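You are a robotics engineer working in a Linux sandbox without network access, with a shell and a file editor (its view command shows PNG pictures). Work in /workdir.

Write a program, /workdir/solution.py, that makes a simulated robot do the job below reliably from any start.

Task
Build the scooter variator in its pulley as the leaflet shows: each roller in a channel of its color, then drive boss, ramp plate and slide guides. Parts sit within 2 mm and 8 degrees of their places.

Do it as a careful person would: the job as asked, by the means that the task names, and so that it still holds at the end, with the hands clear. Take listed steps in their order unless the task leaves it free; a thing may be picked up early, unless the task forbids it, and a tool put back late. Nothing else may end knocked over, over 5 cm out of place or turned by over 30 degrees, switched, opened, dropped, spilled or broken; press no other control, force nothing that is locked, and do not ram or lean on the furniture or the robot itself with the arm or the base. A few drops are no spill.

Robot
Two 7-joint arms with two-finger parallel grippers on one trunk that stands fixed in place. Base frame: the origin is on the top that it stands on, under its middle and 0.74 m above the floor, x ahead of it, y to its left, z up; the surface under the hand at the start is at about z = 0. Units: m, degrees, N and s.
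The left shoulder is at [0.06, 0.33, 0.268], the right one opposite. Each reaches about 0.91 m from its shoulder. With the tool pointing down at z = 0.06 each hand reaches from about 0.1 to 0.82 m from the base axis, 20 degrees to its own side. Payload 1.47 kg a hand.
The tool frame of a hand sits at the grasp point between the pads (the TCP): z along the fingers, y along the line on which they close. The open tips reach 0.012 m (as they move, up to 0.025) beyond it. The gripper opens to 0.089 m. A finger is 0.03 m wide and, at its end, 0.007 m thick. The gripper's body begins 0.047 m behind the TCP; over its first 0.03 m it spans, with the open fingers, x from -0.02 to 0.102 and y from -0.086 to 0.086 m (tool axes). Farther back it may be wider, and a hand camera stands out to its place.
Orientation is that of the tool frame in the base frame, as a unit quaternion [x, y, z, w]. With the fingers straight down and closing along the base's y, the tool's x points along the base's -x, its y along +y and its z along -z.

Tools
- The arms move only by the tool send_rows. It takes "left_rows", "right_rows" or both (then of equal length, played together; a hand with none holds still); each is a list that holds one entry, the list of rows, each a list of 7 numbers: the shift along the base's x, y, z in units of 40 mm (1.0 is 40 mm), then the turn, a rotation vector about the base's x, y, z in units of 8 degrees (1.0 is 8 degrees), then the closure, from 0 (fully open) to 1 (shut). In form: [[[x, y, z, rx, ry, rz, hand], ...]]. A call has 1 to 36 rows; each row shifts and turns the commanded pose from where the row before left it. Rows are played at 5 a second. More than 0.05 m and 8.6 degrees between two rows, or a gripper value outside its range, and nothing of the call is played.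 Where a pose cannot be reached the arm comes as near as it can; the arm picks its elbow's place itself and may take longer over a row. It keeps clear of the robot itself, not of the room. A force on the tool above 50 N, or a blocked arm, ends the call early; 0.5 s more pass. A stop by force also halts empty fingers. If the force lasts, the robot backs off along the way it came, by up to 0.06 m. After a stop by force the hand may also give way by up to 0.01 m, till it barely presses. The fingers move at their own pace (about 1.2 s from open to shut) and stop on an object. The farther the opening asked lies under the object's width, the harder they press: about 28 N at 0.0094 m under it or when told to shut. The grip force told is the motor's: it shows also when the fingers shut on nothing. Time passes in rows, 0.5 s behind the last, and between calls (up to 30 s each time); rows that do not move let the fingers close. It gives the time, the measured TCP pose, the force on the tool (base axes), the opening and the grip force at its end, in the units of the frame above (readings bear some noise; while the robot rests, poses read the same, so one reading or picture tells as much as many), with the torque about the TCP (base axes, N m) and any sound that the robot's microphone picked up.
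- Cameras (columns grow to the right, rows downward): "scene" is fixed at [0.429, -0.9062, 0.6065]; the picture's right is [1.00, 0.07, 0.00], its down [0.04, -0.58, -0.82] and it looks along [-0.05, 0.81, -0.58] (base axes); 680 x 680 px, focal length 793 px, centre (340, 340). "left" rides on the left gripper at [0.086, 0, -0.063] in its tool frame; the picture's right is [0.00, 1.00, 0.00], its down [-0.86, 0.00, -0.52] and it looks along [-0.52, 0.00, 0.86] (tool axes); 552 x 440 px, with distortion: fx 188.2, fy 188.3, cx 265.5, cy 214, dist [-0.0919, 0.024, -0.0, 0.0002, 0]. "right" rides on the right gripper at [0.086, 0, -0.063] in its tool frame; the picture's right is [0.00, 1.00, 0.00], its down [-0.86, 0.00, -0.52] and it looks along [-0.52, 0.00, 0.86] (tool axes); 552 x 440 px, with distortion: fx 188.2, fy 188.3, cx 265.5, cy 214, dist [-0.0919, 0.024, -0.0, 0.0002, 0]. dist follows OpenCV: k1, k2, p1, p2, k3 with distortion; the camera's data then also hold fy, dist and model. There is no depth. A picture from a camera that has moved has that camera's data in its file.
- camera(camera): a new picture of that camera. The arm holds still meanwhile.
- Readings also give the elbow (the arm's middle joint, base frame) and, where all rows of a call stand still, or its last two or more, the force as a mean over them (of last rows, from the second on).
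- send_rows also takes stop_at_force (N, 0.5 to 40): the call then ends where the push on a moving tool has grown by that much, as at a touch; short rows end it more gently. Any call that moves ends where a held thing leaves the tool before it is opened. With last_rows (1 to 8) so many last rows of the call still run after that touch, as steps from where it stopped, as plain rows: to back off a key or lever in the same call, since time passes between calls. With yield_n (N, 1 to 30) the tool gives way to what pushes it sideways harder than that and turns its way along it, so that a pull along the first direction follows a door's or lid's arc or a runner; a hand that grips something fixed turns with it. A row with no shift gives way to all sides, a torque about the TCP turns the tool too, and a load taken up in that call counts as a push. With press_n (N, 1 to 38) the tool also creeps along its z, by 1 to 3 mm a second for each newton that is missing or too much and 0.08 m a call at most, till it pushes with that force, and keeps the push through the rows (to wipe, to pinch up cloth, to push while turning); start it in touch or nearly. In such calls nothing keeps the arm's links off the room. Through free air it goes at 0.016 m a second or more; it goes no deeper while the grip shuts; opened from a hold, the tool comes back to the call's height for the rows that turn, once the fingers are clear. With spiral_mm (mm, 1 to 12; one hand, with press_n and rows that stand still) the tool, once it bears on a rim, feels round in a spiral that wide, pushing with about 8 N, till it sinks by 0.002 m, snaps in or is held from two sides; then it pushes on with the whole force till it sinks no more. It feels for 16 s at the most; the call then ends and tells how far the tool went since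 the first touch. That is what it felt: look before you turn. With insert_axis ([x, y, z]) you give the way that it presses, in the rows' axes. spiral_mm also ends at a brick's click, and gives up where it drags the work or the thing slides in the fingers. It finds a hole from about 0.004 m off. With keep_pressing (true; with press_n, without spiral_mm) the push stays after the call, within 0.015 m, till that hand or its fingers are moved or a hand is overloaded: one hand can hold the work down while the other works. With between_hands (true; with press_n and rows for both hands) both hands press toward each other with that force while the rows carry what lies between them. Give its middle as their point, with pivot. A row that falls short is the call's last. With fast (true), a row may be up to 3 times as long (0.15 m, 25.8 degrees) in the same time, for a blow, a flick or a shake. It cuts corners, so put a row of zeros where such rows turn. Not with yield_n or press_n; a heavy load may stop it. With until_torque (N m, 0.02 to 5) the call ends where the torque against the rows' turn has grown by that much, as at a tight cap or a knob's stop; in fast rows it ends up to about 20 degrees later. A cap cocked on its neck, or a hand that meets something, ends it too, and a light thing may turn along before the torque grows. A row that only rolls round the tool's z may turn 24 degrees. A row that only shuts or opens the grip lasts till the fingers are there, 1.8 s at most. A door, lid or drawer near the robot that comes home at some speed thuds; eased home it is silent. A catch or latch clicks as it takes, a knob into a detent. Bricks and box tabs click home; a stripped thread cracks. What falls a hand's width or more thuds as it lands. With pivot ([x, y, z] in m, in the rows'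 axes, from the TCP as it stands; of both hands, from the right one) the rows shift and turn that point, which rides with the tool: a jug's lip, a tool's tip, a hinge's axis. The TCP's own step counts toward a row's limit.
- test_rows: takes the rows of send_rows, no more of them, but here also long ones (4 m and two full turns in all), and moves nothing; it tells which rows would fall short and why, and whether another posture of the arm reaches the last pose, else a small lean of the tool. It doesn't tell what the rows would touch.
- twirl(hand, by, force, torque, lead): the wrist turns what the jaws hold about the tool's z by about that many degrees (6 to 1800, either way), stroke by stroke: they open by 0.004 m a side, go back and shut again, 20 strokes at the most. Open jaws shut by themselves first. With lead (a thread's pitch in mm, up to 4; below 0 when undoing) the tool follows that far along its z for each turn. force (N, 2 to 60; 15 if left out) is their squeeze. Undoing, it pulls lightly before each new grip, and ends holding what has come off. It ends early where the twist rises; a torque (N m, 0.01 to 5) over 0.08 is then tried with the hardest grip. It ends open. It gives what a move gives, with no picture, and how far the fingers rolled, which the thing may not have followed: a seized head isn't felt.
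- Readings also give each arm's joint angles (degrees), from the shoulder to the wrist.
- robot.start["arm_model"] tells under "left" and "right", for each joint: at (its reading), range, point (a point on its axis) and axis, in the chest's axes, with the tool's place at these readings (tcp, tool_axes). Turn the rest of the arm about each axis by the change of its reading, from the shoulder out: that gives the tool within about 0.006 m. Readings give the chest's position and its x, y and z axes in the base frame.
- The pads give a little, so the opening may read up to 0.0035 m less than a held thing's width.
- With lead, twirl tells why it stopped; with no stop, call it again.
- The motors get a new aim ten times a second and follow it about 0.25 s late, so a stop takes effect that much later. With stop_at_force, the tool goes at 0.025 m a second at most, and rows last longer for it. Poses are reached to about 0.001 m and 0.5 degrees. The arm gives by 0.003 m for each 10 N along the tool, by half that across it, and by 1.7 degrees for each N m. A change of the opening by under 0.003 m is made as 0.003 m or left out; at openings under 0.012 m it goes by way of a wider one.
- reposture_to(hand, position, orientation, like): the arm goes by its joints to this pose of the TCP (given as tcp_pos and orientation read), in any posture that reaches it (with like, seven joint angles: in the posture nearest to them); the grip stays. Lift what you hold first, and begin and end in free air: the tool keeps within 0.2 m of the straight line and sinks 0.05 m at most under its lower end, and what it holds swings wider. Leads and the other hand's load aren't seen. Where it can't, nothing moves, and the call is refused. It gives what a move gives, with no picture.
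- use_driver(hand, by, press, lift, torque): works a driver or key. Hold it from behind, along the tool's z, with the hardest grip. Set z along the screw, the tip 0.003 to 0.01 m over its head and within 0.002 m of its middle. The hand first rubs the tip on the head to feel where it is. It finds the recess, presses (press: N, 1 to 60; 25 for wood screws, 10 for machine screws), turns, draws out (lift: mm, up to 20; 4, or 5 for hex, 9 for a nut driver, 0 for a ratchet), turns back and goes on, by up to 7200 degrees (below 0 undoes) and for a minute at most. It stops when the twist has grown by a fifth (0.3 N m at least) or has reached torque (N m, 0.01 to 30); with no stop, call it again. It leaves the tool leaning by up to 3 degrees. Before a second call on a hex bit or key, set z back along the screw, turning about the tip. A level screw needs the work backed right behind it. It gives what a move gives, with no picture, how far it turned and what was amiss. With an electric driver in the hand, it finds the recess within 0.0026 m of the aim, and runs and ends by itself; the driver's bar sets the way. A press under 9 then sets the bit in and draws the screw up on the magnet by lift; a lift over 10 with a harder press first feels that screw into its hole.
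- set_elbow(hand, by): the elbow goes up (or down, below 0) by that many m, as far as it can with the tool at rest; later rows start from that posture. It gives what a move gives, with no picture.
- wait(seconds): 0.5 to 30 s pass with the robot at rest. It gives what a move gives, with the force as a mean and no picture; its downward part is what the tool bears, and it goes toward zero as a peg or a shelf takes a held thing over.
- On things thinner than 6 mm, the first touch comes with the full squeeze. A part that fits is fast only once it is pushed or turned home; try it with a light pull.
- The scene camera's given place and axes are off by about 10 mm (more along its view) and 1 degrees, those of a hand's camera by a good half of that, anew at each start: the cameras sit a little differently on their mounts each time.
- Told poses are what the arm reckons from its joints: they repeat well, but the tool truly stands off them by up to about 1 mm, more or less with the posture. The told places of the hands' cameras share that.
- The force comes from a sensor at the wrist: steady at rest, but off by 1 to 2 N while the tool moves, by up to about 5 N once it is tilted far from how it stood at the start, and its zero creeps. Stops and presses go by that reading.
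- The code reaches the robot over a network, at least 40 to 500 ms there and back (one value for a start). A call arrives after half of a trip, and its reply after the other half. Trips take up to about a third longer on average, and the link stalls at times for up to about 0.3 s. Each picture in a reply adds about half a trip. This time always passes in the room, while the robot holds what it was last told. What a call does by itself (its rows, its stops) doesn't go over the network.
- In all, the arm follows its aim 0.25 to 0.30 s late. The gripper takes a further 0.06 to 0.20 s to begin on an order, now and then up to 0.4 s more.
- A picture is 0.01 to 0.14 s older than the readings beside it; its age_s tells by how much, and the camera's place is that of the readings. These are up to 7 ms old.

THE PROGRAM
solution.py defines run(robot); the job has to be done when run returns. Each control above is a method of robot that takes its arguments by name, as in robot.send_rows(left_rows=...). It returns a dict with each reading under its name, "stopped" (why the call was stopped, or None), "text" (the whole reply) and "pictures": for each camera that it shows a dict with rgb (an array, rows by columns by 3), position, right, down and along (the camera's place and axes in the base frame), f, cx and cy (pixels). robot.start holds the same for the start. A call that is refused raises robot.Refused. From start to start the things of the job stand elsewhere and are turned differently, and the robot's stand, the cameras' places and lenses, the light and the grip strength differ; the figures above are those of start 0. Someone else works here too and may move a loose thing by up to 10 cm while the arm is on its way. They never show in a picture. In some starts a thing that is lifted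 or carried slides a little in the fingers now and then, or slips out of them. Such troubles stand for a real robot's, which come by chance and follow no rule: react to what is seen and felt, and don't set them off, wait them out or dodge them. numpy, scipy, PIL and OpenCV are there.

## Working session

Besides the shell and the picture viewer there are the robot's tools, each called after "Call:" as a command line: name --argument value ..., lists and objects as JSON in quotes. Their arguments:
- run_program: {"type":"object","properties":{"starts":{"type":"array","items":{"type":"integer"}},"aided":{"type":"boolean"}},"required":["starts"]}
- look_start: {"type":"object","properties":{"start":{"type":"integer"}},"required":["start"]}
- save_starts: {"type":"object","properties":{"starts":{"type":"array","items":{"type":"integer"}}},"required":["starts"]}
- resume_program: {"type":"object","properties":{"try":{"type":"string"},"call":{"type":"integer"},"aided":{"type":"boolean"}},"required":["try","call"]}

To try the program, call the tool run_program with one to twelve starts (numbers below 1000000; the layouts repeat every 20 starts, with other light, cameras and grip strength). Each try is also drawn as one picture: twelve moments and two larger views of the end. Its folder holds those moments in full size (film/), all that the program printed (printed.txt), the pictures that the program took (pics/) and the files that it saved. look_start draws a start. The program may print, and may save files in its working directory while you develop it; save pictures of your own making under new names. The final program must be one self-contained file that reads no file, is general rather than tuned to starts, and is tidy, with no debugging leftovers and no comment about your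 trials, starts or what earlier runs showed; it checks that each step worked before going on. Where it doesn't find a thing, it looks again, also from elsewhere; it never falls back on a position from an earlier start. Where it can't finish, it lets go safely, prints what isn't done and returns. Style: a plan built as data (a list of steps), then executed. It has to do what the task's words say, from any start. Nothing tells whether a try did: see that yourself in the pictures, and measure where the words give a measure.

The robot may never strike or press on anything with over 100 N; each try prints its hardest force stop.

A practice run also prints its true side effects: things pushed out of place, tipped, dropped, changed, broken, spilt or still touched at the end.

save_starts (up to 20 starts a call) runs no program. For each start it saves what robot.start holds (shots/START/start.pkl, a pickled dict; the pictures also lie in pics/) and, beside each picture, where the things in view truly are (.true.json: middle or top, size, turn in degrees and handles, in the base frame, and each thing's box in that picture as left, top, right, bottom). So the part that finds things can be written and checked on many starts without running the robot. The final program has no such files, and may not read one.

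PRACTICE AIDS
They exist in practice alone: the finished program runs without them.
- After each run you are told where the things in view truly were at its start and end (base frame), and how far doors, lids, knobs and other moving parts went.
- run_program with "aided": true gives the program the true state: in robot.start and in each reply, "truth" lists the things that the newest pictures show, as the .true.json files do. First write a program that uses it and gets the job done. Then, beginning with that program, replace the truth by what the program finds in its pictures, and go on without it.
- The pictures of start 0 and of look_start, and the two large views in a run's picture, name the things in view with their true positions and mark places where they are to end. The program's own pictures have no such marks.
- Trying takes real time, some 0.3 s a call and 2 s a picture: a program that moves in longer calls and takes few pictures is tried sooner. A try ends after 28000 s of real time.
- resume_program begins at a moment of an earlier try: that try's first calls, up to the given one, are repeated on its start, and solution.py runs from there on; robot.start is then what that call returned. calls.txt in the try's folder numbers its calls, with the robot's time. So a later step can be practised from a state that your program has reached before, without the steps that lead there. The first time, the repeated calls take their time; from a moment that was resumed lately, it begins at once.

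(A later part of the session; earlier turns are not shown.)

```bash
cd /workdir; ls src dev; cat src/60_shop.py; cat dev/x_scoop.py
```

```text
dev:
build.sh
c1.py
c2.py
c3.py
c4.py
c5.py
cal0.pkl
cast.py
checks.py
debug.py
e1.py
e2.py
e3.py
e4.py
e5.py
elb.py
ev.py
evb.py
evblob.py
evi.py
explib.py
final_074.py
final_075.py
geo.py
kin.py
ld.py
margins.py
moved.py
offline.py
plan.py
reid.py
res.sh
sh.py
showf.py
stray_fit.py
stub.py
sub.py
swing.py
verify.py
vw.py
x0.npy
x_drop.py
x_drop2.py
x_drop3.py
x_scoop.py
x_tip.py

src:
10_base.py
20_view.py
22_shapes.py
24_pulley.py
30_room.py
32_parts.py
40_hand.py
45_grips.py
50_checks.py
60_shop.py
# ---------------------------------------------------------------- the work

@dataclass(frozen=True)
class Step:
    kind: Kind
    angle: float = 0.0      # where its seat lies round the pulley

    def __str__(self):
        return self.kind.name + (f" at {self.angle:.0f} degrees" if self.kind not in (BOSS, PLATE) else "")


PLAN = [*(Step(RED, angle) for angle in CHANNELS["red"]),
        *(Step(YELLOW, angle) for angle in CHANNELS["yellow"]),
        Step(BOSS),
        Step(PLATE),
        *(Step(GUIDE, angle) for angle in FINS)]
TRIES_PER_STEP = 16
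ALL_ROUND = np.arange(0, 360, 20)


class Workshop:
    def __init__(self, robot):
        self.robot = robot
        self.hands = [Hand(robot, side) for side in HANDS]
        self.hand = self.room = self.pulley = None      # the working hand, the Room, the pulley's spot
        self.overviews, self.parts, self.done = [], [], set()
        self.touched = False        # the work may have changed since it was last checked
        self.misses = Counter()     # how often a hand has found no way to a step's seat
        self.bare = np.zeros(CELLS.shape[:2], bool)

    def sector(self, step):
        """The frame on the pulley's axis whose x points to the step's seat."""
        return pulley_frame(self.pulley) @ frame(turn("z", step.angle))

    def seats(self, step):
        seat = SEATS[step.kind.shape]
        return [self.sector(step) @ frame(axes, seat.origin) for axes in seat.turns]

    def mark(self, step, done):
        self.done = self.done | {step} if done else self.done - {step}

    # ------------------------------------------------------------ getting about

    def posts(self, but=None):
        """What stands on the mat, but for one part; for a part astray, the pulley in detail."""
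        posts = [part.post for part in self.parts if part is not but and part.doubt < DOUBTFUL and not part.astray]
        if but is None or not but.astray:
            return posts + [(*self.pulley[:2], *size) for size in STAND]
        relief = [(0, 0, 0.06, 0.0405), (0, 0, 0.02, HUB_Z), *((0.0585, a, 0.002, RIM_Z) for a in range(0, 360, 5)),
                  *((r, a, 0.0015, FIN_Z) for r, a in lattice([0.0475, 0.052, 0.056], FINS))]
        for step in self.done:
            relief += {"roller": [(0.03, step.angle, 0.009, 0.046)], "boss": [(0, 0, 0.016, 0.05), (0, 0, 0.01, 0.066)],
                       "plate": [(0, 0, 0.053, PLATE_TOP), (0, 0, 0.016, 0.064)],
                       "guide": [(GUIDE_RADIUS, step.angle, 0.0105, GUIDE_TOP)]}[step.kind.shape]
        return posts + [(*carry(pulley_frame(self.pulley), polar(r, a))[:2], *size) for r, a, *size in relief]

    def gaps(self, poses, balls, posts=(), leaflet_margin=LEAFLET_MARGIN):
        """The room to spare round the balls in each pose; in batches, as all at once takes too much memory."""
        batches = np.array_split(poses.reshape(-1, 5), poses.size // 500 + 1)
        gaps = [self.room.gap(ball_centres(batch, balls), posts, leaflet_margin) - balls[:, 3] for batch in batches]
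        return np.concatenate(gaps).min(-1).reshape(poses.shape[:-1])

    def slack(self, hand, poses):
        """How far the arm is from its own limits, from the wall and from the other arm."""
        flange = poses[..., :3] - FLANGE * tool_axes(poses)[..., 2]
        return np.minimum.reduce([hand.slack(poses), (self.room.wall_gap(hand.elbow(poses)) - 0.08) / 0.04,
                                  (norm((flange - self.other(hand).shoulder)[..., :2]) - 0.175) / 0.06])

    def ease(self, hand, poses):
        """How well the poses suit the arm: below 0 not at all, 1 at best."""
        return np.minimum(self.slack(hand, poses), self.gaps(poses, HAND_BALLS) / 0.015)

    def roominess(self, hand, places):
        """The ease with which the upright hand works at these places, from any side."""
        yaws = bearing(places - hand.shoulder)[:, None] + 180 + span(110, 55)
        poses = np.concatenate([places[:, None].repeat(yaws.shape[1], 1), np.stack([yaws, 0 * yaws], -1)], -1)
        return self.ease(hand, poses).min(-1)

    def ways(self, hand, goal, gate):
        """The ways to a pose that keep clear of the room and of the arm's limits."""
        balls = hand.balls()
        for way in hand.ways(hand.pose, goal, gate):
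            poses = np.vstack([way[0], in_steps(way, 0.02, 10)])
            if all(spare.min() >= min(0.0, spare[0]) for spare in (self.gaps(poses, balls), self.slack(hand, poses))):
                yield way

    def travel(self, hand, options, gate=None):
        """Goes to the first pose of the first option whose poses are all in reach; returns its index."""
        refused = []
        fresh = (index for index, poses in enumerate(options)
                 if not any(alike(poses[0], options[other][0]) for other in refused))
        plain = ((index, way) for index in itertools.islice(fresh, 60)
                 for way in itertools.islice(self.ways(hand, options[index][0], gate), 3 if gate else 1))
        detours = ((index, way) for index in itertools.islice(refused, 2)
                   for way in self.ways(hand, options[index][0], None))
        for index, way in itertools.chain(itertools.islice(plain, 15), detours):
            if hand.reaches([*way[1:], *options[index][1:]]):
                if not hand.follow(way):
                    raise Failed(f"the {hand.side} hand was stopped on its way")
                return index
            refused.append(index)
        raise NoWay(f"the {hand.side} hand finds no way")

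    def visit(self, hand, poses, merit=0.0):
        """Goes to the one of these poses that is best to reach."""
        ease = self.ease(hand, poses)
        merit = merit + ease - abs(hand.roll(poses) - hand.roll(hand.pose)) / 300
        self.travel(hand, [[poses[i]] for i in np.argsort(-merit) if ease[i] > 0])

    def park(self, hand):
        """Swings the arm up and outward, as far as the room lets it."""
        out, radius, roll = lattice(np.arange(-45, 121, 15), [0.25, 0.4], [-45, 45]).T
        headings = np.sign(hand.shoulder[1]) * out
        places = hand.shoulder * [1, 1, 0] + polar(radius, headings, 0.62 - 0.65 * radius)
        self.visit(hand, np.column_stack([places, headings + 180 + roll, 0 * roll]), out / 30 + 5 * radius)

    def other(self, hand):
        return next(other for other in self.hands if other is not hand)

    def take_over(self, hand):
        """Makes this the working hand, with the other out of its way."""
        try:
            if hand is not self.hand:
                self.park(self.other(hand))
                self.hand = hand
            if not hand.calibrated:
                self.calibrate(hand)
        except Failed:
            hand.setbacks += 1
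            raise

    # ------------------------------------------------------------ looking

    def apart(self, view, kind):
        """The view without the pulley and its stand, if a part of this kind would blend with them."""
        return view.without(stand_outline(self.pulley, np.inf)) if kind in (BOSS, GUIDE) else view

    def note(self, view):
        """Remembers the bare mat and the loose parts that the view shows."""
        mat, steep = view.shows("mat", CELLS), norm((CELLS - view.position)[..., :2]) < 1.3 * view.position[2]
        self.bare = np.where(steep & np.isfinite(mat), mat > 0.5, self.bare)
        self.parts = [part for part in self.parts if not gone(view, part)]
        for part in (part for kind in KINDS for part in blobs(self.apart(view, kind), kind)):
            if norm(part.position[:2] - self.pulley[:2]) < 0.082 or not self.room.holds(view, part.position):
                continue
            known = sorted((other for other in self.parts if other.kind is part.kind
                            and norm((other.position - part.position)[:2]) < part.kind.radius + 0.012),
                           key=lambda other: other.doubt)
            self.parts = [other for other in self.parts if other not in known[1:] or other.where is not None]
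            if not known:
                self.parts.append(part)
            elif part.doubt < known[0].doubt + 0.05 and known[0].where is None:
                known[0].position, known[0].doubt = part.position, part.doubt

    def look_round(self):
        """Finds the leaflet and the pulley, while the wrists unwind and rise for one view after another."""
        views = self.overviews = [hand.view_in(self.robot.start) for hand in self.hands]
        swings = [-np.copysign(45, hand.winding()) for hand in self.hands]
        for rise in (0, 0, 0.04, 0.04):
            for hand, swing in zip(self.hands, swings):
                hand.move(hand.pose + [0, 0, rise, swing, 0])
                views.append(hand.look())
            (leaflet, leaflet_fit), (pulley, pulley_fit) = find_leaflet(views), spot_pulley(views)
            print("  first look", leaflet.round(3), round(leaflet_fit, 2), pulley.round(3), round(pulley_fit, 2))  # dbg
            if leaflet_fit > 1.8 and pulley_fit > 2.6:
                break
        if min(leaflet_fit, pulley_fit) < 1.2:
            raise Failed("the leaflet and the pulley are not seen")
        self.room, self.pulley = Room(leaflet), np.r_[pulley, 0.0]
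        for view in views:
            self.room.note_mat(view)
        for view in views:
            self.note(view)

    def calibrate(self, hand):
        """Looks at the pulley from several sides, to learn how the camera sits on the hand."""
        views, spots = [], []
        centre, yaws, rim_only = self.pulley, np.arange(0, 120, 3), Step(PLATE) in self.done
        for k, roll in enumerate(np.linspace(100, -100, 5) * (1 if hand.roll(hand.pose) > 0 else -1)):
            radius, aside, twist = lattice([0.04, 0.02], np.arange(-180, 180, 30), [-30, 0, 30]).T
            places = polar(radius, 144 * k + aside, (0.115, 0.145)[k % 2]) + [*centre[:2], 0]
            poses = np.column_stack([places, bearing(places - hand.shoulder) + 180 + roll + twist, 0 * twist])
            try:
                self.visit(hand, poses, 30 * radius - abs(aside) / 200 - abs(twist) / 100)
            except NoWay:
                continue
            view = hand.look()
            self.overviews.append(view)
            spot, fit = match_marks(view, centre, 0.03, yaws, rim_only, span(0.016, 0.008))
            if fit > 0.3:
                views.append(view)
                spots.append(spot)
                centre, yaws = spots[0], spots[0][2] + span(9, 3)
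        if len(views) < 3:
            if not self.other(hand).calibrated:
                self.pulley = np.r_[spot_pulley(self.overviews)[0], 0.0]
            raise Failed("the pulley's marks are not seen")
        spot, mount, agreeing = fit_pulley(views, spots, hand.mount, rim_only)
        print("  calibrated", hand.side, spot.round(4), mount.round(4), agreeing, len(views))  # dbg
        if self.other(hand).calibrated:
            spot[2] = self.pulley[2] + wrap(spot[2] - self.pulley[2], 120)
        self.pulley, hand.mount = spot, mount
        if agreeing < (25 if rim_only else 60):
            raise Failed("the pulley's marks are not seen clearly")
        hand.calibrated = True
        for view in views:
            self.note(view)

    def see_pulley(self, view, rim_only):
        """Follows the pulley, which has some play in its stand; returns whether its marks are seen."""
        for reach, swing in ((0.002, 6), (0.008, 60)):
            matched, _ = match_marks(view, self.pulley, reach, self.pulley[2] + span(swing, 3), rim_only)
            fits = [fit_pulley([view], [guess], rim_only=rim_only) for guess in (self.pulley, matched)]
            spot, _, agreeing = max(fits, key=lambda fit: fit[2])
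            print("    pulley", ((spot - self.pulley) * [1000, 1000, 1, 1000]).round(2), agreeing)  # dbg
            if agreeing >= 16:
                self.pulley = spot
                return True
        return False

    def look_at(self, hand, point, aheads=(0.08, 0.055, 0.03), yaws=ALL_ROUND, height=0.1):
        """A view of the point, with the TCP that far ahead of it. At 0.086 the camera is right above."""
        yaw, ahead, z = lattice(yaws, aheads, [height, height + 0.06]).T
        poses = np.column_stack([polar(ahead, yaw, z) + [*point[:2], 0], yaw, 0 * yaw])
        self.visit(hand, poses, 30 * ahead - 15 * z)
        return hand.look()

    def promising(self, kind):
        return [part for part in self.parts if part.kind is kind and part.doubt < DOUBTFUL and len(part.refused) < 4]

    def search(self, kind):
        """Takes pictures from high up, from one place after another, till such a part shows."""
        known = len(self.promising(kind))
        for hand, aside, yaw in itertools.product((self.hand, self.other(self.hand)), (0, 0.25), (0, 120, 240)):
            places = self.pulley[:2] + lattice(span(0.3, 0.1), span(0.3, 0.1))
            poses = np.column_stack([places, np.tile([0.28, yaw + 60 * (aside > 0), 0], (len(places), 1))])
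            try:
                self.take_over(hand)
                self.visit(hand, poses, -8 * norm(places - self.pulley[:2] - polar(aside, yaw + 60)[:2]))
            except Failed:
                continue
            view = hand.look()
            self.room.note_mat(view)
            self.note(view)
            if len(self.promising(kind)) > known:
                return

    def examine(self, hand, part):
        """Looks at a part from close by, from above and from the side; returns the view from above."""
        kind, views, points = part.kind, [], []
        for aheads in ((0.08, 0.055, 0.03), (0.0, -0.02, -0.05)):
            view = self.look_at(hand, part.position, aheads, height=0.09 + kind.radius)
            views.append(view if part.astray else self.apart(view, kind))
            patches = lumps(views[-1], kind, self.pulley) if part.astray else blobs(views[-1], kind)
            near = [seen.position for seen in patches if norm(seen.position - part.position) < 0.024 + kind.radius]
            part.position = min(near, key=lambda position: norm(position - part.position), default=part.position)
            if not near and not points:
                part.where, part.doubt = None, part.doubt + 2 * DOUBTFUL
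                self.note(views[0])
                raise Failed(f"the {kind.name} is not where it was seen")
            points.append(part.position)
        centre, miss = crossing(views, points)
        fit = identify(views, kind, centre if miss < 0.004 else points[0], part.astray and kind is not PLATE)
< truncated lines 324-504 >
...here the fingers can get round it."""
        offset = part.position - [*self.pulley[:2], 0]
        heading = self.pulley[2] + 60 * round((bearing(offset) - self.pulley[2]) / 60)
        start, end = polar([0.009, 0.027], heading, HUB_Z + finger_reach(0.0)) + [*self.pulley[:2], 0]
        poses = sorted((np.r_[start, heading + side, 0] for side in (-90, 90)), key=lambda pose: -self.ease(hand, pose))
        pose = poses[self.travel(hand, [[raised(pose, 0.03), pose] for pose in poses])]
        hand.set_opening(0.0)
        hand.feel_to(pose, 3)
        hand.feel_to(np.r_[end[:2], hand.pose[2] + 0.0005, pose[3:]], 8)
        print("    shoved", ((hand.pose[:3] - end) * 1000).round(1), hand.force)  # dbg

    def set_down(self, hand, step):
        """Puts the load on a free place of the mat, as upright as the hand can turn it."""
        load = hand.load
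        free = CELL * cv2.distanceTransform(self.bare.astype(np.uint8), cv2.DIST_L2, 5)[::3, ::3]
        places = CELLS[::3, ::3][free > load.kind.radius + 0.03]
        places = places[self.room.gap(places + 0.005 * UP, self.posts()) > 0.004]
        seat = self.seats(step)[0][None, :3, 3] + 0.03 * UP
        taker = max(self.hands, key=lambda taker: self.roominess(taker, seat)[0] - self.misses[step, taker]
                    + 0.5 * (taker is hand))
        roominess = 2 * self.roominess(taker, places + 0.025 * UP) + self.roominess(hand, places + 0.025 * UP)
        crowding = (0.16 - norm(places[:, :2] - self.pulley[:2])).clip(0)
        cost = 3 * norm(places[:, :2] - hand.pose[:2]) - roominess + 10 * crowding
        index, yaw, lean = lattice(np.argsort(cost)[:25], np.arange(0, 360, 30), np.arange(-42, 55, 6)).T
        poses = np.column_stack([places[index.astype(int)], yaw, lean])
        axes, balls = tool_axes(poses), hand_balls(hand.opening + 0.012)
        part_low = (load.points @ axes[:, 2].T).min(0)
        hand_low = (balls[:, :3] @ axes[:, 2].T - balls[:, 3:]).min(0)
        poses[:, :3] -= axes @ load.points.mean(0) * [1, 1, 0] + np.minimum(part_low, hand_low)[:, None] * UP
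        ease = np.minimum(self.ease(hand, poses), self.gaps(raised(poses, 0.016), balls, self.posts()) / 0.015)
        crosswise = abs(np.sin(np.radians(bearing(axes @ load.where[:3, 0]) - bearing(poses[:, :3] - taker.shoulder))))
        merit = ease + crosswise - cost[index.astype(int)] - tilt_of(load.kind, axes[:, 2] @ load.where[:3, 2]) / 10 \
            - 200 * (part_low - hand_low).clip(0) - abs(lean) / 100 - abs(hand.roll(poses) - hand.roll(hand.pose)) / 400
        poses = [poses[i] for i in np.argsort(-merit) if ease[i] > 0]
        pose = poses[self.travel(hand, [[hand.aloft(pose), pose] for pose in poses[:60]])]
        hand.move(raised(pose, 0.022))
        hand.feel_to(raised(pose, -0.008), 4)
        print("    set down", pose.round(3), ((hand.pose - pose)[:3] * 1000).round(1))  # dbg
        self.parts.append(Part(load.kind, carry(hand.tool, load.points).mean(0), 0.0))
        self.let_go(hand, 0.012)

    def let_go(self, hand, spare):
        hand.load = None
        hand.set_opening(hand.opening + spare)
        hand.move(hand.aloft(hand.pose), step=0.012)
        hand.set_opening(FULL_OPENING)

    # ------------------------------------------------------------ seating

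    def lower(self, hand, step, turned, height, aside=0.0):
        """Feels the load down from that height above its seat; returns whether it got there."""
        seat, pose = SEATS[step.kind.shape], self.endings(hand, step, hand.load, hand.pose)[0][turned]
        pose[:3] += aside * tool_axes(pose)[:, 1]
        if hand.pose[2] > pose[2] + height:
            hand.home_in(raised(pose, height))
        else:
            hand.move(raised(pose, height), step=0.01, rest=2)
        for _ in range(3):
            if not hand.feel_to(pose, seat.force) or hand.pose[2] - pose[2] < seat.leeway:
                break
            print("    stopped", round((hand.pose[2] - pose[2]) * 1000, 1), hand.force)  # dbg
        print("    down", ((hand.pose - pose) * [1000, 1000, 1000, 1, 1]).round(1), hand.force)  # dbg
        return hand.pose[2] - pose[2] < seat.leeway

    def seat_straight(self, hand, step, turned):
        """Lowers a roller or the boss; where it meets an edge, again a little to either side."""
        for aside in (0, MM, -MM):
            self.see_pulley(hand.look(), False)
            if self.lower(hand, step, turned, SEATS[step.kind.shape].entry, aside):
                return True
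        return False

    def seat_plate(self, hand, step, turned):
        """Lowers the plate, and does so again till its notches are seen to be round the fins."""
        down = False
        for leeway in (0, 0.7, 0.7, 1.4, 1.4):
            view, held = hand.look(), hand.tool @ hand.load.where
            self.see_pulley(view, True)
            plate, agreeing = fit_plate(view, held)
            plate = held if agreeing < 20 else frame(plate[:3, :3], held[:3, 3]) if down else plate
            twist = wrap(bearing(plate[:3, 0]) - self.pulley[2] - FINS[0], 120)
            print("    plate", agreeing, round(twist, 2), ((plate - held)[:3, 3] * 1000).round(1), (plate[2, 3] * 1000).round(1))  # dbg
            if down and abs(twist) < leeway:
                return True
            hand.load.where = np.linalg.inv(hand.tool) @ plate
            down = self.lower(hand, step, turned, 0.005 if down else SEATS["plate"].entry)
        return False

    def seat_guide(self, hand, step, _):
        """Slips the guide over its fin, shifts it to the plate's notch, and slides it home."""
        view = hand.look()
        self.see_pulley(view, True)
        plate, agreeing = fit_plate(view, self.seats(Step(PLATE))[0])
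        aside = np.clip(notch_offsets(self.pulley, plate)[step.angle][1], -MM, MM) * (agreeing >= 15)
        print("    notch", agreeing, round(aside * 1000, 2))  # dbg
        seat, place = SEATS["guide"], self.seats(step)[0]

        def at(outward, sideways, height):
            return hand.load.pose_for(place @ frame(origin=(outward, sideways, height)))

        def offset():
            return carry(np.linalg.inv(place) @ hand.tool, hand.load.where[:3, 3])

        hand.home_in(at(-1.5 * MM, 0, seat.entry))
        for inward, sideways in ((0.4 * MM, aside), (MM, 1.5 * aside), (0.4 * MM, aside - MM), (0.4 * MM, aside + MM)):
            blocked = hand.feel_to(at(-1.5 * MM, sideways / 2, 8 * MM), seat.force) and offset()[2] > 10 * MM
            print("      on fin", blocked, (offset() * 1000).round(1), (hand.force @ place[:3, :3]).round(1))  # dbg
            if not blocked:
                hand.feel_to(at(3 * MM, sideways, 7.5 * MM), 2.5)
                outward = offset()[0] - inward
                print("      against", (offset() * 1000).round(1), (hand.force @ place[:3, :3]).round(1))  # dbg
                blocked = hand.feel_to(at(outward, sideways, 3.5 * MM), seat.force)
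                print("      foot in", blocked, (offset() * 1000).round(1), (hand.force @ place[:3, :3]).round(1))  # dbg
                if not blocked:
                    hand.feel_to(at(outward - 0.5 * MM, 0, 0), seat.force)
                    print("      home", (offset() * 1000).round(1), (hand.force @ place[:3, :3]).round(1))  # dbg
                    if offset()[2] < seat.leeway:
                        return True
            print("      slide True, again")  # dbg
            hand.move(raised(hand.pose, seat.entry - offset()[2]), at(-1.5 * MM, 0, seat.entry), step=0.004, rest=2)
        return False

    def seat(self, hand, step):
        poses, merit = self.endings(hand, step, hand.load, hand.pose)
        order = [i for i in np.argsort(-merit) if np.isfinite(merit[i])]
        gate = None if step.kind in (BOSS, PLATE) else (self.pulley[:2], 0.11)
        try:
            turned = order[self.travel(hand, [[hand.aloft(poses[i]), poses[i]] for i in order], gate)]
        except NoWay:
            self.misses[step, hand] += 1
            raise
        method = {PLATE: self.seat_plate, GUIDE: self.seat_guide}.get(step.kind, self.seat_straight)
        if not method(hand, step, turned):
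            raise Failed(f"the {step.kind.name} does not go in")
        self.done.add(step)
        self.let_go(hand, 0.0032 if step.kind.shape == "roller" else 0.008)

    # ------------------------------------------------------------ the steps

    def clear_away(self, step, part):
        """Takes a part that lies astray on the pulley back to the mat, or moves it to where that can be done."""
        self.touched = True
        hand = max(self.hands, key=lambda hand: self.roominess(hand, part.position[None] + 0.03 * UP)[0]
                   + (hand is self.hand) - 0.6 * part.refused.count((hand.side, False)) - hand.setbacks)
        part.refused.append((hand.side, False))
        self.take_over(hand)
        if part.where is None:
            self.examine(hand, part)
        radius = norm(part.position[:2] - self.pulley[:2])
        wedged = radius < 0.034 and 20 < tilt_of(part.kind, part.where[2, 2]) < 70
        if part.kind.shape == "roller" and (wedged or (radius < 0.038 and len(part.refused) % 3 == 0)):
            return self.shove(hand, part)
        self.pick(hand, step, part, False, None)
        self.set_down(hand, step)

    def attempt(self, step):
        """One try at a step: a part is taken, and either seated or set down for a better grasp."""
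        if not any(hand.calibrated for hand in self.hands):
            self.take_over(min(self.hands, key=lambda hand: hand.setbacks + norm(hand.shoulder[:2] - self.pulley[:2])))
        strays = [part for part in self.parts if part.astray and part.kind is step.kind]
        if strays:
            return self.clear_away(step, min(strays, key=lambda part: len(part.refused)))
        choice = self.choose(step, self.promising(step.kind))
        if not choice:
            self.touched = True
            self.search(step.kind)
            for part in sorted(self.promising(step.kind), key=lambda part: part.doubt)[:1]:
                self.room.open_up(part.position, part.kind.radius)
            choice = self.choose(step, [part for part in self.parts if part.kind is step.kind])
        if not choice:
            raise Failed(f"no {step.kind.name} is in reach")
        part, hand, direct = choice
        part.refused.append((hand.side, direct))
        self.take_over(hand)
        from_above = self.examine(hand, part)
        part.refused.pop()
        choice = self.choose(step, [part])
        if not choice:
            part.refused.append((hand.side, direct))
            raise Failed(f"the {step.kind.name} cannot be grasped")
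        if choice[1] is hand:
            part.refused.append((hand.side, choice[2]))
            self.pick(hand, step, part, choice[2], from_above)
            self.touched |= choice[2]
            self.seat(hand, step) if choice[2] else self.set_down(hand, step)

    def free_hand(self, step):
        """Empties the working hand, lifts it clear, and looks what has become of its part."""
        hand, place = self.hand, self.hand.pose[:3]
        with suppress(Failed):
            hand.move(hand.aloft(hand.pose), step=0.01)
            if hand.load:
                self.set_down(hand, step)
        self.withdraw()
        hand.set_opening(FULL_OPENING)
        with suppress(NoWay):
            self.note(self.look_at(hand, place, [0.03], height=0.16))

    def settle(self, step):
        """Follows every try, so that the next starts with an empty hand and the work checked."""
        if self.hand and self.hand.closure > 0:
            self.touched = True
            self.free_hand(step)
        for hand in [self.hand, self.hand, self.other(self.hand)] * self.touched:
            with suppress(Failed):
                self.take_over(hand)
                self.review(step)
                self.touched = False
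                return
        if self.touched:
            raise Failed("the work cannot be checked")

    def withdraw(self):
        """Leaves what the hand still holds right below it, and lifts the hand clear."""
        hand = self.hand
        if hand.load:
            hand.load = None
            hand.feel_to(hand.pose * [1, 1, 0, 1, 1], 4)
            self.let_go(hand, 0.012)
        hand.move(hand.aloft(hand.pose, CLEAR_Z), step=0.01)


def execute(shop, plan):
    """Works through the plan, in its order but for parts that are alike, till all is seen to be done."""
    tries = Counter()
    while waiting := [step for step in plan if step not in shop.done]:
        step = min((step for step in waiting if step.kind is waiting[0].kind), key=lambda step: tries[step] // 3)
        if tries[step] >= TRIES_PER_STEP:
            raise Failed(f"the {step} has failed {tries[step]} times")
        tries[step] += 1
        print(step)  # dbg
        try:
            shop.attempt(step)
        except (Failed, ValueError) as trouble:     # a fit with too little to go on raises ValueError
            print(f"{step}: {trouble}")
        shop.settle(step)


def run(robot):
    shop = Workshop(robot)
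    try:
        shop.look_round()
        execute(shop, PLAN)
    except (Failed, ValueError, robot.Refused) as trouble:
        print("Giving up:", trouble)
    if shop.hand:
        shop.withdraw()
        with suppress(Failed):
            shop.park(shop.hand)
    missing = [str(step) for step in PLAN if step not in shop.done]
    print("Not done: " + ", ".join(missing) if missing else "The variator is built.")
def _where(s, hand, name, look=True):
    s.look_at(hand, s.pulley, [0.055], ALL_ROUND, 0.11) if look else hand.look()
    T = _LOG[-1]['truth']
    for t in T:
        d = carry(np.linalg.inv(pulley_frame(s.pulley)), t['centre'])
        if t['name'] == name and norm(d[:2]) < 0.15: _b.print('AT r %.0f a %.0f z %.0f tilt %s' % (norm(d[:2]) * 1e3, bearing(d), d[2] * 1e3, t['tilt']))
def _scoop(self, hand, part):
    heading = self.pulley[2] + 60 * round((bearing(part.position[:2] - self.pulley[:2]) - self.pulley[2]) / 60)
    middle = polar(_R, heading, HUB_Z + finger_reach(_W)) + [*self.pulley[:2], 0]
    poses = sorted((np.r_[middle, heading + side, 0] for side in (-90, 90)), key=lambda pose: -self.ease(hand, pose))
    pose = poses[self.travel(hand, [[raised(pose, 0.03), pose] for pose in poses])]
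    hand.set_opening(_W)
    hand.home_in(raised(pose, 0.005))
    a = hand.feel_to(raised(pose, -0.003), 3)
    _b.print("DOWN", a, ((hand.pose - pose)[:3] * 1000).round(1), hand.force)
    hand.set_opening(0.0)
    _b.print("SHUT", hand.opening, ((hand.pose - pose)[:3] * 1000).round(1), hand.force)
    _where(self, hand, part.kind.name, False)
    hand.feel_to(raised(hand.pose, 0.015), 15)
    hand.move(raised(hand.pose, 0.02), rest=3)
    _b.print("UP", hand.opening)
    _where(self, hand, part.kind.name, False)
    raise SystemExit
Workshop.shove = _scoop
```

```bash
cd /workdir; sed -n 300,510p src/60_shop.py
```

```text
        for _ in range(2):
            view = self.look_at(self.hand, self.pulley, [0.055], yaws, 0.11)
            yaws = self.hand.pose[3] + np.arange(60, 301, 20)
            self.inspect(view, last)
            if self.done == expected:
                break

    def inspect(self, view, last):
        """Learns from a view down on the pulley which steps are done and what lies astray on it."""
        closed = covered(view, self.pulley)
        if not self.see_pulley(view, closed):
            raise Failed("the pulley's marks are not seen")
        self.note(view)
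        boss_missing = last.kind is BOSS and last not in self.done
        covers = self.stray_boss() if boss_missing else list(lumps(view, PLATE, self.pulley))
        taken = [step for step in PLAN if step.kind is GUIDE and closed and notch_taken(view, self.sector(step))]
        for step in PLAN:
            if step.kind is GUIDE:
                self.mark(step, step in taken and self.guide_sits(self.hand, step))
            elif step.kind is PLATE:
                self.mark(step, closed and ((taken and step in self.done) or plate_sits(view, self.pulley)))
            elif not covers:
                sector = self.sector(step)
                self.mark(step, boss_sits(view, sector) if step.kind is BOSS else roller_sits(view, sector, step.kind))

        perches = [frame(origin=0.003 * UP) @ self.seats(step)[0] for step in taken if step not in self.done]
        strays = [Part(GUIDE, where[:3, 3], 0.0, where, astray=True) for where in perches]
        if covers and Step(PLATE) not in self.done:
            strays = covers[:1]
        for kind in (GUIDE,) if Step(PLATE) in self.done else () if covers else (RED, YELLOW):
            seated = [carry(self.sector(step), [SEATED_RADIUS[kind.shape], 0, 0])
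                      for step in [*self.done, *taken] if step.kind is kind]
            strays += [part for part in lumps(view, kind, self.pulley)
                       if all(norm((part.position - place)[:2]) > 0.009 for place in seated)]
        for stray, part in itertools.product(strays, self.parts):
            if part.astray and norm(part.position - stray.position) < 0.007:
                stray.refused, stray.tried = part.refused, part.tried
        self.parts = [part for part in self.parts if not part.astray] + strays
        for stray in strays: print("    astray", stray.kind.name, (carry(np.linalg.inv(pulley_frame(self.pulley)), stray.position) * 1000).round(1))  # dbg

    # ------------------------------------------------------------ planning

    def endings(self, hand, step, load, start):
        """For each way of seating the load: the hand's pose and its merit, nan if out of reach."""
        poses = np.array([load.pose_for(seat) for seat in self.seats(step)])
        poses[:, 2] += FINGER_HALF_WIDTH * np.sin(np.radians(abs(poses[:, 4])))
        ease = self.ease(hand, poses)
        merit = ease - abs(poses[:, 4]) / 15 - abs(hand.roll(poses) - hand.roll(start)) / 600
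        return poses, np.where(ease > 0, merit, np.nan)

    def grasps(self, hand, step, part, direct, leeway=0.0):
        """The hand's grasps of a part with their merits, the best first.

        Direct ones lead straight to the seat; the others set it down better first, and as a last resort
        may use up the margin that is kept round things."""
        kind = part.kind
        usual = frame(ATTITUDES[kind.shape][0][0], part.position * [1, 1, kind.shape == "roller"])
        where = usual if part.where is None else part.where
        if direct and tilt_of(kind, where[2, 2]) > 3:
            return []
        found, posts = [], self.posts(but=part)
        if carry(where, corners(kind.solids))[:, 2].min() > REST_Z / 2 and not part.astray:
            posts.append((*part.position[:2], 0.04, REST_BARS_Z + 0.002))
        margin = min(LEAFLET_MARGIN, self.room.leaflet_gap(part.position) - 0.008)
        wary = 250 * (1 if part.astray else 1 + (not direct) + 2 * len(part.tried))
        for pinch, spare in itertools.product(PINCHES[kind.shape][:1 if direct else None], (0.014, 0.007)):
            if pinch.cost and len(found) > 40:
                break
            poses, hold = pinch_poses(kind, pinch, where, direct, part.astray)
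            ease = self.ease(hand, poses)
            poses, hold, ease = poses[ease > 0], hold[ease > 0], ease[ease > 0]
            balls = np.vstack([hand_balls(pinch.width + spare), hand_balls(pinch.width)])
            gaps = self.gaps(poses, balls, posts, margin)
            poses, hold, ease, gaps = (values[gaps > -leeway] for values in (poses, hold, ease, gaps))
            cramped = np.minimum(self.gaps(poses, balls, part.clutter, margin), gaps).clip(None, 0.002) - 0.002
            merit = ease + hold + wary * cramped + 30 * spare - abs(poses[:, 4]) / (25 if direct else 80)
            merit -= sum(1.0 * (abs(wrap(poses[:, 3] - yaw)) < 25) for yaw in part.tried)
            if not direct:
                merit -= 3 + awkwardness(kind, pinch, where, poses)
            for pose, value in zip(poses, merit):
                ending = self.endings(hand, step, load_of(kind, tool_frame(pose), where), pose)[1] if direct else [0]
                if np.isfinite(ending).any():
                    found.append((value + np.nanmax(ending), Grasp(pose, pinch, pinch.width + spare)))
        if not (found or direct or leeway):
            return self.grasps(hand, step, part, direct, 0.003)
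        return sorted(found, key=lambda option: -option[0])

    def choose(self, step, parts):
        """The part to take next, the hand for it, and whether it can go straight to its seat."""
        choices = []
        for direct, part, hand in itertools.product((True, False), parts, self.hands):
            grasps = self.grasps(hand, step, part, direct)
            if grasps or (part.where is None and not direct):       # a closer look may yet show a grasp
                merit = grasps[0][0] if grasps else self.roominess(hand, part.position[None] + 0.1 * UP)[0] - 20
                merit += 0.7 * (hand is self.hand) - 2 * part.doubt
                setbacks = part.refused.count((hand.side, direct)) + direct * self.misses[step, hand] + hand.setbacks
                choices.append((merit - 2.5 * setbacks, part, hand, direct))
        print("    choices", [(round(float(m), 1), p.position[:2].round(2).tolist(), h.side, d) for m, p, h, d in sorted(choices, key=lambda c: -c[0])[:3]])  # dbg
        return max(choices, key=lambda choice: choice[0])[1:] if choices else None

    # ------------------------------------------------------------ handling

    def pick(self, hand, step, part, direct, from_above):
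        kind, where = part.kind, part.where
        grasps = [grasp for _, grasp in self.grasps(hand, step, part, direct)]
        if grasps:
            hand.set_opening(grasps[0].opening)
        over = carry(where, corners(kind.solids))[:, 2].max() + 0.012
        options = [[hand.aloft(grasp.pose, max(over, CARRY_Z)), grasp.pose] for grasp in grasps]
        grasp = grasps[self.travel(hand, options)]
        part.tried.append(grasp.pose[3])
        hand.set_opening(grasp.opening)
        if part.astray: print("    stray grasp", (carry(np.linalg.inv(pulley_frame(self.pulley)), grasp.pose[:3]) * 1000).round(1), grasp.pose[3:].round(), round(grasp.pinch.width, 4), round(grasp.opening, 4), len(grasps))  # dbg
        hand.move(hand.aloft(grasp.pose, over), step=0.02, rest=2)
        if from_above is not None and len(part.tried) != 3:     # one try goes without: something may block the view
            view = self.apart(hand.look(), kind)
            where = refit([from_above, view], kind, where).where
            print("    again", ((where - part.where)[:3, 3] * 1000).round(1), round(float(misfit_of([view], kind, where)), 3), "grasp", grasp.pose[3:].round(), round(grasp.pinch.width, 4), round(grasp.opening, 4))  # dbg
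            now, before = (misfit_of([one], kind, where) for one in (view, from_above))
            if now > max(0.45, 1.4 * before) or norm((where - part.where)[:2, 3]) > 0.003:
                part.where = None
                part.refused.pop()
                raise Failed(f"the {kind.name} has moved")
            where[2, 3] = part.where[2, 3]
            where = rested(kind, where)
        pose = pose_of(where @ np.linalg.inv(part.where) @ tool_frame(grasp.pose))
        hand.move(raised(pose, hand.pose[2] - pose[2] - 0.005), step=0.015, rest=2)
        by_feel = part.astray or (kind is PLATE and not direct)
        if by_feel:
            hand.feel_to(raised(pose, -0.0015), 3)
        elif hand.feel_to(raised(pose, 0.004), 5) or hand.move(pose, step=0.002, rest=2):
            raise Failed(f"the fingers met something beside the {kind.name}")
        hand.set_opening(0.0)
        print("    gripped", hand.opening, ((hand.pose - pose)[:3] * 1000).round(1), hand.force)  # dbg
        if not grasp.took(hand.opening, direct):
            hand.set_opening(grasp.opening)
            raise Failed(f"the fingers missed the {kind.name}")
        self.parts.remove(part)
        hand.load = load_of(kind, hand.tool, where)
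        if hand.feel_to(raised(hand.pose, 0.015), 15) if by_feel else hand.move(hand.aloft(hand.pose)):
            self.let_go(hand, 0.006)
            raise Failed(f"the {kind.name} is caught")

    def shove(self, hand, part):
        """Pushes a roller that is wedged beside the hub out along the walls, where the fingers can get round it."""
        offset = part.position - [*self.pulley[:2], 0]
        heading = self.pulley[2] + 60 * round((bearing(offset) - self.pulley[2]) / 60)
        start, end = polar([0.009, 0.027], heading, HUB_Z + finger_reach(0.0)) + [*self.pulley[:2], 0]
        poses = sorted((np.r_[start, heading + side, 0] for side in (-90, 90)), key=lambda pose: -self.ease(hand, pose))
        pose = poses[self.travel(hand, [[raised(pose, 0.03), pose] for pose in poses])]
        hand.set_opening(0.0)
        hand.feel_to(pose, 3)
        hand.feel_to(np.r_[end[:2], hand.pose[2] + 0.0005, pose[3:]], 8)
        print("    shoved", ((hand.pose[:3] - end) * 1000).round(1), hand.force)  # dbg

    def set_down(self, hand, step):
        """Puts the load on a free place of the mat, as upright as the hand can turn it."""
        load = hand.load
        free = CELL * cv2.distanceTransform(self.bare.astype(np.uint8), cv2.DIST_L2, 5)[::3, ::3]
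        places = CELLS[::3, ::3][free > load.kind.radius + 0.03]
        places = places[self.room.gap(places + 0.005 * UP, self.posts()) > 0.004]
        seat = self.seats(step)[0][None, :3, 3] + 0.03 * UP
        taker = max(self.hands, key=lambda taker: self.roominess(taker, seat)[0] - self.misses[step, taker]
                    + 0.5 * (taker is hand))
        roominess = 2 * self.roominess(taker, places + 0.025 * UP) + self.roominess(hand, places + 0.025 * UP)
        crowding = (0.16 - norm(places[:, :2] - self.pulley[:2])).clip(0)
        cost = 3 * norm(places[:, :2] - hand.pose[:2]) - roominess + 10 * crowding
        index, yaw, lean = lattice(np.argsort(cost)[:25], np.arange(0, 360, 30), np.arange(-42, 55, 6)).T
        poses = np.column_stack([places[index.astype(int)], yaw, lean])
        axes, balls = tool_axes(poses), hand_balls(hand.opening + 0.012)
        part_low = (load.points @ axes[:, 2].T).min(0)
        hand_low = (balls[:, :3] @ axes[:, 2].T - balls[:, 3:]).min(0)
        poses[:, :3] -= axes @ load.points.mean(0) * [1, 1, 0] + np.minimum(part_low, hand_low)[:, None] * UP
        ease = np.minimum(self.ease(hand, poses), self.gaps(raised(poses, 0.016), balls, self.posts()) / 0.015)
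        crosswise = abs(np.sin(np.radians(bearing(axes @ load.where[:3, 0]) - bearing(poses[:, :3] - taker.shoulder))))
        merit = ease + crosswise - cost[index.astype(int)] - tilt_of(load.kind, axes[:, 2] @ load.where[:3, 2]) / 10 \
            - 200 * (part_low - hand_low).clip(0) - abs(lean) / 100 - abs(hand.roll(poses) - hand.roll(hand.pose)) / 400
        poses = [poses[i] for i in np.argsort(-merit) if ease[i] > 0]
        pose = poses[self.travel(hand, [[hand.aloft(pose), pose] for pose in poses[:60]])]
        hand.move(raised(pose, 0.022))
        hand.feel_to(raised(pose, -0.008), 4)
        print("    set down", pose.round(3), ((hand.pose - pose)[:3] * 1000).round(1))  # dbg
        self.parts.append(Part(load.kind, carry(hand.tool, load.points).mean(0), 0.0))
        self.let_go(hand, 0.012)

    def let_go(self, hand, spare):
        hand.load = None
        hand.set_opening(hand.opening + spare)
        hand.move(hand.aloft(hand.pose), step=0.012)
        hand.set_opening(FULL_OPENING)

    # ------------------------------------------------------------ seating

    def lower(self, hand, step, turned, height, aside=0.0):
        """Feels the load down from that height above its seat; returns whether it got there."""
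        seat, pose = SEATS[step.kind.shape], self.endings(hand, step, hand.load, hand.pose)[0][turned]
        pose[:3] += aside * tool_axes(pose)[:, 1]
        if hand.pose[2] > pose[2] + height:
            hand.home_in(raised(pose, height))
        else:
            hand.move(raised(pose, height), step=0.01, rest=2)
        for _ in range(3):
            if not hand.feel_to(pose, seat.force) or hand.pose[2] - pose[2] < seat.leeway:
                break
            print("    stopped", round((hand.pose[2] - pose[2]) * 1000, 1), hand.force)  # dbg
        print("    down", ((hand.pose - pose) * [1000, 1000, 1000, 1, 1]).round(1), hand.force)  # dbg
        return hand.pose[2] - pose[2] < seat.leeway

    def seat_straight(self, hand, step, turned):
        """Lowers a roller or the boss; where it meets an edge, again a little to either side."""
        for aside in (0, MM, -MM):
```

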